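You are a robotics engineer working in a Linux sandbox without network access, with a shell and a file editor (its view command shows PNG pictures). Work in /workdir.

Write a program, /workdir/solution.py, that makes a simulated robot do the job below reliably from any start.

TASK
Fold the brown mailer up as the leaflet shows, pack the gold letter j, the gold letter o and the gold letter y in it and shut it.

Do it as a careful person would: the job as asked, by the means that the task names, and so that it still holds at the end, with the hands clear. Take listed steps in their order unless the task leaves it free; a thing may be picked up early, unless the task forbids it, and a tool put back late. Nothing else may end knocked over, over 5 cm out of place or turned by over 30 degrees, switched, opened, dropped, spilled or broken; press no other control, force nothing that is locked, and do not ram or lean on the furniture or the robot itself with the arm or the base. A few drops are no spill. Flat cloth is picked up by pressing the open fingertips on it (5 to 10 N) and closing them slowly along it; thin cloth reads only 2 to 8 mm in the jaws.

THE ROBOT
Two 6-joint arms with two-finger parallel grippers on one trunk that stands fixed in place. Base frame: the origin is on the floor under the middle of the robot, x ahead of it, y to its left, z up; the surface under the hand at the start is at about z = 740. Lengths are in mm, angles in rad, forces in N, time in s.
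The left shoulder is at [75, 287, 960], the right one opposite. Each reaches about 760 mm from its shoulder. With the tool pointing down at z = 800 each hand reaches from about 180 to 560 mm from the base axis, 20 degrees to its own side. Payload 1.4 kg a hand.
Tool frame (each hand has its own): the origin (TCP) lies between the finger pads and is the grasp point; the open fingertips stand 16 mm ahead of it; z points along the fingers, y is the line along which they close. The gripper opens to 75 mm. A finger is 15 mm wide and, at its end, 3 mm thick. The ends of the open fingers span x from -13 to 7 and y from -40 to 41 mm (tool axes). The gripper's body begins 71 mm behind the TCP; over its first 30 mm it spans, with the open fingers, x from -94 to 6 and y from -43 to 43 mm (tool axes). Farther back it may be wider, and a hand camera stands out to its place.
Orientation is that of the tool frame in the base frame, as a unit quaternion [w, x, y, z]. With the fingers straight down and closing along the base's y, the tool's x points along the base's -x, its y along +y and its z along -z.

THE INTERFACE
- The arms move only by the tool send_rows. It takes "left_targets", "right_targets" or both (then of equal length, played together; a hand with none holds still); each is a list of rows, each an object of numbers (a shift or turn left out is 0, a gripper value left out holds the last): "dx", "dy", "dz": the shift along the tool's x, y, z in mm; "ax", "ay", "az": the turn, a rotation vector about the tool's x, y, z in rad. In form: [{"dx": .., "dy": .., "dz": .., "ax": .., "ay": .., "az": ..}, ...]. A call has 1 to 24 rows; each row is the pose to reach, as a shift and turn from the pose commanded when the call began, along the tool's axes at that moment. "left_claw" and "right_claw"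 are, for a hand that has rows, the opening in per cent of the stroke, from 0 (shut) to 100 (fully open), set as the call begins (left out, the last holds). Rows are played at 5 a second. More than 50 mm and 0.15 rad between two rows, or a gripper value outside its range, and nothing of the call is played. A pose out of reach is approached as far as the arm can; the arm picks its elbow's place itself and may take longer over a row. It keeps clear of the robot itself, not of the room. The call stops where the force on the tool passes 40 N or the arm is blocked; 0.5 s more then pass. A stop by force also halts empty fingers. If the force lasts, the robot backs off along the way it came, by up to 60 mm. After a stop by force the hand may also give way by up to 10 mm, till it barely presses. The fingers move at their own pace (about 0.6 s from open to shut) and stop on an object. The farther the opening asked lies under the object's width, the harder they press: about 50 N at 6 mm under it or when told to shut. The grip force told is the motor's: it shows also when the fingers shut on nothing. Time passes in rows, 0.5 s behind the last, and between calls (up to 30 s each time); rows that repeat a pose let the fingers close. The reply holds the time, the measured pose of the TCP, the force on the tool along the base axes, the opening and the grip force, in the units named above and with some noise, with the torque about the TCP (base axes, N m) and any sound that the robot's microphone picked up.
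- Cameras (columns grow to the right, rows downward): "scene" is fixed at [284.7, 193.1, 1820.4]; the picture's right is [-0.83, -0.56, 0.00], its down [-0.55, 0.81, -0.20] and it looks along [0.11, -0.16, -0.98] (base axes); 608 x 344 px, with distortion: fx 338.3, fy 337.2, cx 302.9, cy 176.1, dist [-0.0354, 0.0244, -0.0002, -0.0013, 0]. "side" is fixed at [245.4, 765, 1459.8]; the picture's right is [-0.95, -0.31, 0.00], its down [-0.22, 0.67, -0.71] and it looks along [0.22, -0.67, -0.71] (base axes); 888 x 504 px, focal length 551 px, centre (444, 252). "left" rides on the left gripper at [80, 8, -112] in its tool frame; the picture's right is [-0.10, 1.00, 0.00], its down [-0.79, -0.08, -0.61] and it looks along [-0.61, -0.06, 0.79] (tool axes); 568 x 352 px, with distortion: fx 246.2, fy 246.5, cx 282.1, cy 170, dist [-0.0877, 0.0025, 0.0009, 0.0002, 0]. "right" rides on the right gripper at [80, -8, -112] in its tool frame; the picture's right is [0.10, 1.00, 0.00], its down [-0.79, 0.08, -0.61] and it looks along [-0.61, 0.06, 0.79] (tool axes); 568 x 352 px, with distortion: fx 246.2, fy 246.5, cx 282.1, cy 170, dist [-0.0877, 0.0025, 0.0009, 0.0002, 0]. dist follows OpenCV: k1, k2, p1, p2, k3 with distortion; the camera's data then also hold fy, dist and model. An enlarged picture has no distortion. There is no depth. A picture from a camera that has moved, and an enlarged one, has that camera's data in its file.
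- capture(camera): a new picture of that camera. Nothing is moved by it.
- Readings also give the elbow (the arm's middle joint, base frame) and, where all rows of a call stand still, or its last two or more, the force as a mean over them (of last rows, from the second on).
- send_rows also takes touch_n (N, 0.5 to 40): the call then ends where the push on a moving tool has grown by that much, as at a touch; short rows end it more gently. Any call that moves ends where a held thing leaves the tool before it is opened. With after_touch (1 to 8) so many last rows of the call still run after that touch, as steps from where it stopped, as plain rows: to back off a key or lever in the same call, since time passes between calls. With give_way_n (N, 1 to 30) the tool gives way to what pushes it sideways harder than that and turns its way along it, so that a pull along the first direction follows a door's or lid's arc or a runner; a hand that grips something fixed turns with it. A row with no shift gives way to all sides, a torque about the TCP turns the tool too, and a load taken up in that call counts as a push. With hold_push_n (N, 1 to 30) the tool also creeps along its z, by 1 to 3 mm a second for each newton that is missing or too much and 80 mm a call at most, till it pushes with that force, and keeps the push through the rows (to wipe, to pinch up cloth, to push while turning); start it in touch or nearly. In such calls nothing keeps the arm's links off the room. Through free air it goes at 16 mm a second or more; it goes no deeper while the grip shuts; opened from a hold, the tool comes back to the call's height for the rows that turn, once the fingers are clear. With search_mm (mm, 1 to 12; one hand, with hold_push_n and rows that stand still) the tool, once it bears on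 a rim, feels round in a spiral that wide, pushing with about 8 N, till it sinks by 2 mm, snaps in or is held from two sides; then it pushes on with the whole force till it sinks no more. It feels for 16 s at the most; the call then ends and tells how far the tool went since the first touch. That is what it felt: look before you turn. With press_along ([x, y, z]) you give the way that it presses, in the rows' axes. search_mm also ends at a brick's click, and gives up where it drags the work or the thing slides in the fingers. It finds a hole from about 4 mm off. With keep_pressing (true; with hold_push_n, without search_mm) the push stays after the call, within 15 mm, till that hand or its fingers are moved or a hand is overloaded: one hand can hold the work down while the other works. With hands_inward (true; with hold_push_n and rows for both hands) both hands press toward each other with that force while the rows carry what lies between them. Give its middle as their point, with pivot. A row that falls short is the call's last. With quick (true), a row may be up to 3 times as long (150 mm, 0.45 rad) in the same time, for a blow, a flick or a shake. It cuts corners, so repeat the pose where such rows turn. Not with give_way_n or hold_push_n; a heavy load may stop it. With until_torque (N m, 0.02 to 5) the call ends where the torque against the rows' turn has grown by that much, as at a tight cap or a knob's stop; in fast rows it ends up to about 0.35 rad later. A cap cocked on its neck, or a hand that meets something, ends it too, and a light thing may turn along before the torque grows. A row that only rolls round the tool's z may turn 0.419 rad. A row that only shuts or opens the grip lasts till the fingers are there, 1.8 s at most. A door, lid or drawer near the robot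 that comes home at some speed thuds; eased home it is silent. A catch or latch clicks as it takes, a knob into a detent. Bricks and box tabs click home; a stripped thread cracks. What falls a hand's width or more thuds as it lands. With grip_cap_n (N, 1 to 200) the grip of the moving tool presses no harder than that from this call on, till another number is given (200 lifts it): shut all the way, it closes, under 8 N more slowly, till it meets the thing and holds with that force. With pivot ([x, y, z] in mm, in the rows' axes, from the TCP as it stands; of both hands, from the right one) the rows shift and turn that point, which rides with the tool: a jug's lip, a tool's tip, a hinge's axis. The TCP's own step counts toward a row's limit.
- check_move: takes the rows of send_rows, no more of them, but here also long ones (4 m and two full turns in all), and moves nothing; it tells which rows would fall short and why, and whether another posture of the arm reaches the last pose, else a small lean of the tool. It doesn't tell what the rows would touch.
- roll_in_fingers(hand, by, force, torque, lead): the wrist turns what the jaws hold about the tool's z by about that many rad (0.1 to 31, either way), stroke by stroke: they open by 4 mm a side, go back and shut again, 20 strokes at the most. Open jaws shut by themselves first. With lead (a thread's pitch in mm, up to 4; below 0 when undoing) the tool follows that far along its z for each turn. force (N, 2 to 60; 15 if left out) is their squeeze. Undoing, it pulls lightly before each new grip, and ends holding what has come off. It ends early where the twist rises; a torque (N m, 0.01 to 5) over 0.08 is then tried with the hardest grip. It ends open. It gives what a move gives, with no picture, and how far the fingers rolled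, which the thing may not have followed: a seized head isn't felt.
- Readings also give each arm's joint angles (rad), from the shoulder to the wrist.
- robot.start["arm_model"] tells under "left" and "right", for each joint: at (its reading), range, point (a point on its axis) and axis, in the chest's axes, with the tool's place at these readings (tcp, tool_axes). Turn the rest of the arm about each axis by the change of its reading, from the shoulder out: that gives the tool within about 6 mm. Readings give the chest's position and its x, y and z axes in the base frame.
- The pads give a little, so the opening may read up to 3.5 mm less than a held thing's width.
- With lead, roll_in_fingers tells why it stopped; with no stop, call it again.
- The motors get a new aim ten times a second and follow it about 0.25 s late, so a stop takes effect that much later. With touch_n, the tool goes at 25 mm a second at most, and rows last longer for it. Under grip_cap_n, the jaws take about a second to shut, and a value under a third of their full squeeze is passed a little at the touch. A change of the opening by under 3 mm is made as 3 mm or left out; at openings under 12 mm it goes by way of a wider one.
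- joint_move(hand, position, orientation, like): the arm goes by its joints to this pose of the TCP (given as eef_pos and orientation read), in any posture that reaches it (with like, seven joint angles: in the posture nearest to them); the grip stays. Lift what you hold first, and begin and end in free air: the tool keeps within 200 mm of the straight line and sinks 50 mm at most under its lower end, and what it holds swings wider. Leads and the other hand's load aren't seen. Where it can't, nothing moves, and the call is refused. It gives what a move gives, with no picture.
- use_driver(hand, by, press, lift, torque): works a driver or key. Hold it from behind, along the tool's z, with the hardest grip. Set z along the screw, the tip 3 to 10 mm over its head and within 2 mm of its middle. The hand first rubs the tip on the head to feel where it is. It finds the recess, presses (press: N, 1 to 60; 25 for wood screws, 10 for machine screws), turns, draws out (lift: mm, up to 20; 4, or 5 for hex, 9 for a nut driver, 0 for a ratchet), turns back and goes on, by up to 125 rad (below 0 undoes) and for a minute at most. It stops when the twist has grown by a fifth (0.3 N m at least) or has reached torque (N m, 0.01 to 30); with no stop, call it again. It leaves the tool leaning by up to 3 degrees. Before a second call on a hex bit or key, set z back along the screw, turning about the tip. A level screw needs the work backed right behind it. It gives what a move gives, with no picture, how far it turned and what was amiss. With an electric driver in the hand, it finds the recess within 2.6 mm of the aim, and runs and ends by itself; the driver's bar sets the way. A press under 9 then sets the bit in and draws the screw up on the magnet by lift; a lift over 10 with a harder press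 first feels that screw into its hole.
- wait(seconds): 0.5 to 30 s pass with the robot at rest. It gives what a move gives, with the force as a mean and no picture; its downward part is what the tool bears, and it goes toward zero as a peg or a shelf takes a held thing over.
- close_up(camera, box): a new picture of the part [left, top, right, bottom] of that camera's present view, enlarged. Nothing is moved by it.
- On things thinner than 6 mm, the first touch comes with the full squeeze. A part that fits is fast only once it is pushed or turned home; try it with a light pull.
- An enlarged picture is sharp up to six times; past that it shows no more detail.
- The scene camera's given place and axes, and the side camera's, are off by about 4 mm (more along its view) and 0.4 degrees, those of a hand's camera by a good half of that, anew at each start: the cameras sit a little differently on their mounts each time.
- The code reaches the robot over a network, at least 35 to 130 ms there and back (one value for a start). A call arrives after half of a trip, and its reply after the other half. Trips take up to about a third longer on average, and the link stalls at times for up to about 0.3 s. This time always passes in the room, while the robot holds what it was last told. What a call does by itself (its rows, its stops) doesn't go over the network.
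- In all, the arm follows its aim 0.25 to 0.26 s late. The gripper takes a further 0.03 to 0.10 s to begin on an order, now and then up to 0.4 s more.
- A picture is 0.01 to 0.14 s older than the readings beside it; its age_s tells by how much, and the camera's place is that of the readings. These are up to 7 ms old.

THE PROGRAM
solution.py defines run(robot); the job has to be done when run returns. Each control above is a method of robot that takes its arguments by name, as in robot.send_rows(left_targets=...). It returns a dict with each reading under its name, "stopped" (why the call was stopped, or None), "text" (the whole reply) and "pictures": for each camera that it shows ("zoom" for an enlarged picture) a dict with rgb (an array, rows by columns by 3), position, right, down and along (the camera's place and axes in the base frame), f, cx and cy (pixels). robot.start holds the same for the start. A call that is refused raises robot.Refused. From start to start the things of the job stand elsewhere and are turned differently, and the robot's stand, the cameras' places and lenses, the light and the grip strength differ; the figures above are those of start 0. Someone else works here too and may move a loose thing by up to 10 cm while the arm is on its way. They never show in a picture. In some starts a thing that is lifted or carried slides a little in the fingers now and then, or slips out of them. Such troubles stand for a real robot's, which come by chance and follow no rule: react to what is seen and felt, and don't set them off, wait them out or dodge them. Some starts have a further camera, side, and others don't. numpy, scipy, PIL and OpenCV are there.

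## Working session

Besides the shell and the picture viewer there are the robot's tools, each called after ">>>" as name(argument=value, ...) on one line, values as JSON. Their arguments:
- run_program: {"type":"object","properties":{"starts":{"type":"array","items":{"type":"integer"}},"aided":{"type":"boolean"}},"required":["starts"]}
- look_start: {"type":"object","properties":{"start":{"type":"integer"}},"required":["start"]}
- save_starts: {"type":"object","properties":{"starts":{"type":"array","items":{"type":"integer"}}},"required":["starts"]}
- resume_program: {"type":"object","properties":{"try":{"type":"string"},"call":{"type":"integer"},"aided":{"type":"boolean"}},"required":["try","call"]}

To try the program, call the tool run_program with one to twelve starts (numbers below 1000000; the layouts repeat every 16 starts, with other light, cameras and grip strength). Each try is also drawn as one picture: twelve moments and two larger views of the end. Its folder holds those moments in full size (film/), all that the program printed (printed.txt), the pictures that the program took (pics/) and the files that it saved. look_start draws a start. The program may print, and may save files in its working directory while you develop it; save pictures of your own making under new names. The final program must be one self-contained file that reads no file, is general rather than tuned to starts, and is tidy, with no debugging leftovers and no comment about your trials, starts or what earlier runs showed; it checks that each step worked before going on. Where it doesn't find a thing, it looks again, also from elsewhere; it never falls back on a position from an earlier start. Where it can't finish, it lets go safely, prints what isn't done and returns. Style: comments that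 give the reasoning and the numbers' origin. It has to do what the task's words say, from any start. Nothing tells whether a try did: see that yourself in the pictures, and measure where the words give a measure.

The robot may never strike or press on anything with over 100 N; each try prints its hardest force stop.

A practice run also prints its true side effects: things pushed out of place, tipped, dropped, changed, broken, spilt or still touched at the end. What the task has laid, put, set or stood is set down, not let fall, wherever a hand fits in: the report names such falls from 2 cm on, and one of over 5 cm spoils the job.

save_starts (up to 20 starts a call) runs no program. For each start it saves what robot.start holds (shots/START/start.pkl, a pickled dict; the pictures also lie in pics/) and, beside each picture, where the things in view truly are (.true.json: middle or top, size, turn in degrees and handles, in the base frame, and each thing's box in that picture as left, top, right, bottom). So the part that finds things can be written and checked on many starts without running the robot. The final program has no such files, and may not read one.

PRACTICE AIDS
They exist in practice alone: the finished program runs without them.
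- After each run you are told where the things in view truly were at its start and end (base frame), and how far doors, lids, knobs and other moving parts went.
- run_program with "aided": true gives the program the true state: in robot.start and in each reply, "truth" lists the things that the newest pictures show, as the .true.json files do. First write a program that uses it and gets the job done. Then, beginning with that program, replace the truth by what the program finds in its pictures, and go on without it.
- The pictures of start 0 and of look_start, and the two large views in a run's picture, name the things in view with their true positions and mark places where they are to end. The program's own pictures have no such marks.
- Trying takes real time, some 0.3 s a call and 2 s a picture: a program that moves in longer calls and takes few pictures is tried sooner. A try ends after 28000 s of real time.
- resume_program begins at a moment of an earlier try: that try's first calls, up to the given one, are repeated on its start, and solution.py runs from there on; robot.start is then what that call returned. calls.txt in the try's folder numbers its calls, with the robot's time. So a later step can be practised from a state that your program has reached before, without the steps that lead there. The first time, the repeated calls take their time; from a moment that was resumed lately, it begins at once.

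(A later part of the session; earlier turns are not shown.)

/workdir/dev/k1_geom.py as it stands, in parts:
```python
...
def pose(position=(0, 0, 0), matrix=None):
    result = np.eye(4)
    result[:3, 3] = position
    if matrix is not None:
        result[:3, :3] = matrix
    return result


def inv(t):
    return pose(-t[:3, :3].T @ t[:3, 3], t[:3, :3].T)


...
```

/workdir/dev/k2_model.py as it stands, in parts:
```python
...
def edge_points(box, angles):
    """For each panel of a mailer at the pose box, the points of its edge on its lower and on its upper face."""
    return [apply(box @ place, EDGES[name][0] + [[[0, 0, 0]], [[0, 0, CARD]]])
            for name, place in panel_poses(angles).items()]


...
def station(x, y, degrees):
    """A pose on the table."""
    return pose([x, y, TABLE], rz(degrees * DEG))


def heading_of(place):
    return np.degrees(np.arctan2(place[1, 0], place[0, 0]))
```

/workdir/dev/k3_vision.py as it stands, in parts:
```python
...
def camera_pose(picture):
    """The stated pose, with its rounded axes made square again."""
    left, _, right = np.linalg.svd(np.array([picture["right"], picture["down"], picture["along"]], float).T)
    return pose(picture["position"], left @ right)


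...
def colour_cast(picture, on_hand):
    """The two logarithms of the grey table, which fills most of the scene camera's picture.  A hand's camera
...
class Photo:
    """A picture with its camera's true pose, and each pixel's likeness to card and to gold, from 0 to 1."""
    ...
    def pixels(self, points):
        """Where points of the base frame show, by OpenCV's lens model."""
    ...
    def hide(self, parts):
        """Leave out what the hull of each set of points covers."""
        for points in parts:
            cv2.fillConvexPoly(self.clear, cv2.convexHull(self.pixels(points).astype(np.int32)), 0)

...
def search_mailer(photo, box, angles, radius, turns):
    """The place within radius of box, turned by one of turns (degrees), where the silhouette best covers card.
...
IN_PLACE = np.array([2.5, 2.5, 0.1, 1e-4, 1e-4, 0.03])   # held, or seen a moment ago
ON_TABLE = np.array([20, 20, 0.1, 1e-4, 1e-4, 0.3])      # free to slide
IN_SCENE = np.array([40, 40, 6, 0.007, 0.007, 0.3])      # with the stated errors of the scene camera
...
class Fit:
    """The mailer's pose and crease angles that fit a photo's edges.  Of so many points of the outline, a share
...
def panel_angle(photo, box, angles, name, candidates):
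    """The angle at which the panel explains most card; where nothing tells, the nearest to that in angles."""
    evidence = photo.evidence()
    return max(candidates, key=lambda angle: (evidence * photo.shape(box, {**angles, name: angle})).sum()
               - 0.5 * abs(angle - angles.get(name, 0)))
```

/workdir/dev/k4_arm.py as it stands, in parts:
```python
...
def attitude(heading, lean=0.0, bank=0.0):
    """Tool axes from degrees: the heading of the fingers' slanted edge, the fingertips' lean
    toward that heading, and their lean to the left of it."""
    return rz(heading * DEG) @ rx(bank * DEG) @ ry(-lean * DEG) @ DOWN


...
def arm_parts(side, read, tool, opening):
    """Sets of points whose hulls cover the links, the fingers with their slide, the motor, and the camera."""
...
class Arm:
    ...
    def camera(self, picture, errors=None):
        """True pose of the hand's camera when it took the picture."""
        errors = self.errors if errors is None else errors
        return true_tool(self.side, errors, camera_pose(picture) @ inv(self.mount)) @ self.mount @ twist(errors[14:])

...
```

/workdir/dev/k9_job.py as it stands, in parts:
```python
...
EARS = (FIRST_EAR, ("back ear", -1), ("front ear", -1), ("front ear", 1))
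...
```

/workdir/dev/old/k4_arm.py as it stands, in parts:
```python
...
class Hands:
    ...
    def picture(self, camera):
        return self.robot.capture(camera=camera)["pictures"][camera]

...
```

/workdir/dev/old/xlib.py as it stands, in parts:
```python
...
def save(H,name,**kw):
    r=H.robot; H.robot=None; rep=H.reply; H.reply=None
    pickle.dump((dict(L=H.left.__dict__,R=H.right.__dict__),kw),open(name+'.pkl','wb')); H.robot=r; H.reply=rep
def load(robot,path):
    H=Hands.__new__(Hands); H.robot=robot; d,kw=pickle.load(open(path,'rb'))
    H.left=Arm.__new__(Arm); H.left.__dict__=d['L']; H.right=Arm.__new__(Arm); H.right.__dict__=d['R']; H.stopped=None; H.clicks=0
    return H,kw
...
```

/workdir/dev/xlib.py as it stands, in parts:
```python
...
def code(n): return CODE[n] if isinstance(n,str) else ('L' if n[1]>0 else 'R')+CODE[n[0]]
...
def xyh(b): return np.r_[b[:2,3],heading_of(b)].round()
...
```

```bash
cd /workdir/dev; cat > rp.py <<'EOF'
"""offline refit of a saved picture of an unaided run"""
from xlib import *
import json
from PIL import Image, ImageDraw
def pic(run,name):
    d=json.load(open(f'/workdir/runs/{run}/pics/{name}.json')); d['rgb']=np.array(Image.open(f'/workdir/runs/{run}/pics/{name}.png').convert('RGB')); return d
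def setup(run):
    s=pic(run,'003_scene'); cast=colour_cast(s,False); ph=Photo(s,camera_pose(s),cast)
    b=search_mailer(ph,station(400,50,0),{},300,range(-180,180,5)); z=pic(run,'004_zoom')
    f=Fit(Photo(z,camera_pose(z),cast),b,{},IN_SCENE); box=station(*f.box[:2,3],heading_of(f.box))
    return cast,box@inv(f.box)
def overlay(ph,box,A,scale=1.3):
    im=ph.picture['rgb'].copy(); im[ph.clear==0]//=2; im=cv2.resize(im,None,fx=scale,fy=scale,interpolation=cv2.INTER_CUBIC)
    for f in edge_points(box,A): cv2.polylines(im,[np.round((ph.pixels(f[0])+.5)*scale*8-4).astype(np.int32)],True,(0,255,255),1,cv2.LINE_AA,3)
    return im
EOF
cat > t18.py <<'EOF'
from rp import *
print(open('/workdir/runs/061_start204/pics/349_zoom.json').read()[:400])
out=[]
for run,n in (('061_start200','350_zoom'),('061_start204','349_zoom')):
    cast,err=setup(run); z=pic(run,n); ph=Photo(z,err@camera_pose(z),cast); print(run,ph.camera[:3,3])
    A={'front':88,'back':88,**dict.fromkeys(EARS,89),('outer',1):44,('rim',1):1,('inner',1):22,('outer',-1):8,('rim',-1):1,('inner',-1):22}
    box=search_mailer(ph,station(395,190,22),A,40,range(-8,9,2))
    axes=attitude(-90,-38); tool=box@pose(np.array([-32.5,-95,72])-axes@np.array([-27,-33.5,-1]),axes)
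    ph.hide(arm_parts(-1,tool,tool,62))
    play={**dict.fromkeys(("lid","tuck",("wing",1),("wing",-1)),3),**dict.fromkeys(A,6)}
    for sp in (ON_TABLE,IN_PLACE):
        f=Fit(ph,box,A,sp,play); box=f.box
    for name in ('back','front','back'): A[name]=panel_angle(ph,box,A,name,range(0,105,4))
    print(A['front'],A['back']); f=Fit(ph,box,A,IN_PLACE,play); print(xyh(f.box),f.share,f.points,{code(k):round(v) for k,v in f.angles.items()})
    out.append(overlay(ph,f.box,f.angles,1.25))
Image.fromarray(np.hstack(out)).save('m.png')
EOF
python3 t18.py; grep -h "travel tight" ../runs/060_start*/log.txt | sed 's/.*room.: //' | cut -d, -f1 | sort -n | uniq -c | tr '\n' ' '
```

```text
{"position": [569.6, 41.1, 1915.8], "right": [-0.5401, 0.8416, 0.0], "down": [0.8355, 0.5362, -0.12], "along": [-0.101, -0.0648, -0.9928], "f": 636.6, "cx": 183.1, "cy": 70.9, "age_s": 0.017}
061_start200 [ 331.1  243.8 1838.3]
76 88
[404. 196.  23.] 0.994535519125683 183 {'F': 78, 'B': 86, 'Lbe': 90, 'Rbe': 89, 'Rfe': 96, 'Lfe': 89, 'Lo': 41, 'Lt': -2, 'Li': 20, 'Ro': 8, 'Rt': 1, 'Ri': 22, 'Lid': 0, 'Tk': 0, 'Lw': 0, 'Rw': 0}
061_start204 [ 560.3   29.6 1909.8]
72 88
[401. 192.  21.] 0.9379084967320261 306 {'F': 71, 'B': 77, 'Lbe': 89, 'Rbe': 89, 'Rfe': 84, 'Lfe': 92, 'Lo': 44, 'Lt': -3, 'Li': 18, 'Ro': 8, 'Rt': 1, 'Ri': 22, 'Lid': 12, 'Tk': 0, 'Lw': 9, 'Rw': 0}
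      1 0       2 1       1 2       8 3       7 4       2 5       2 6 
```

View /workdir/dev/m.png

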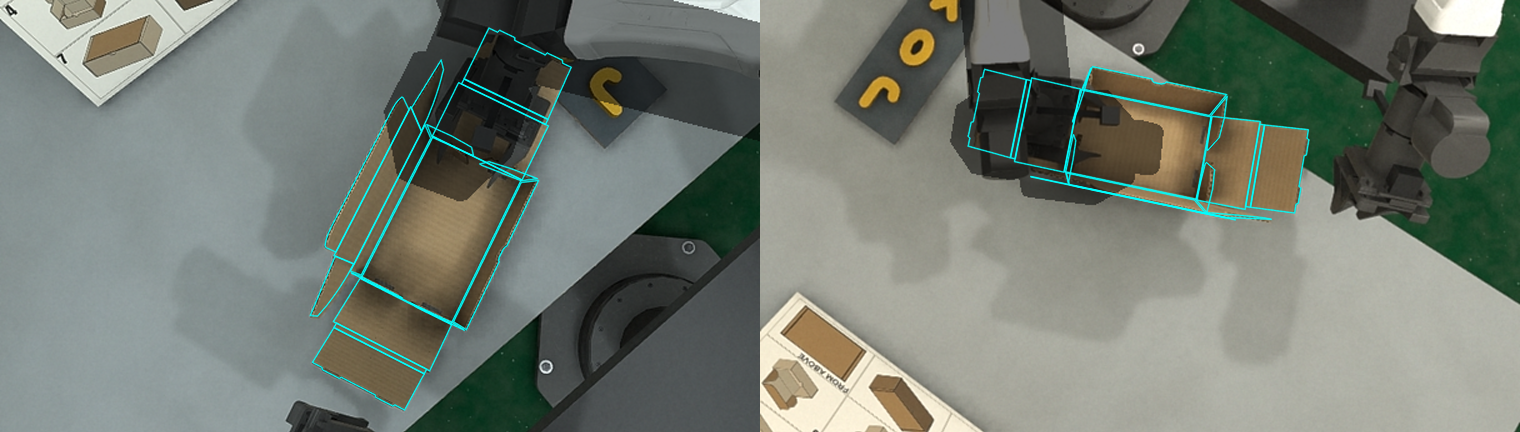

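```bash
cd /workdir/dev && wc -l k*.py
```

```text
   173 k1_geom.py
   126 k2_model.py
   188 k3_vision.py
   287 k4_arm.py
   203 k5_letters.py
   142 k6_work.py
   224 k7_look.py
   499 k8_fold.py
   375 k9_job.py
  2217 total
```

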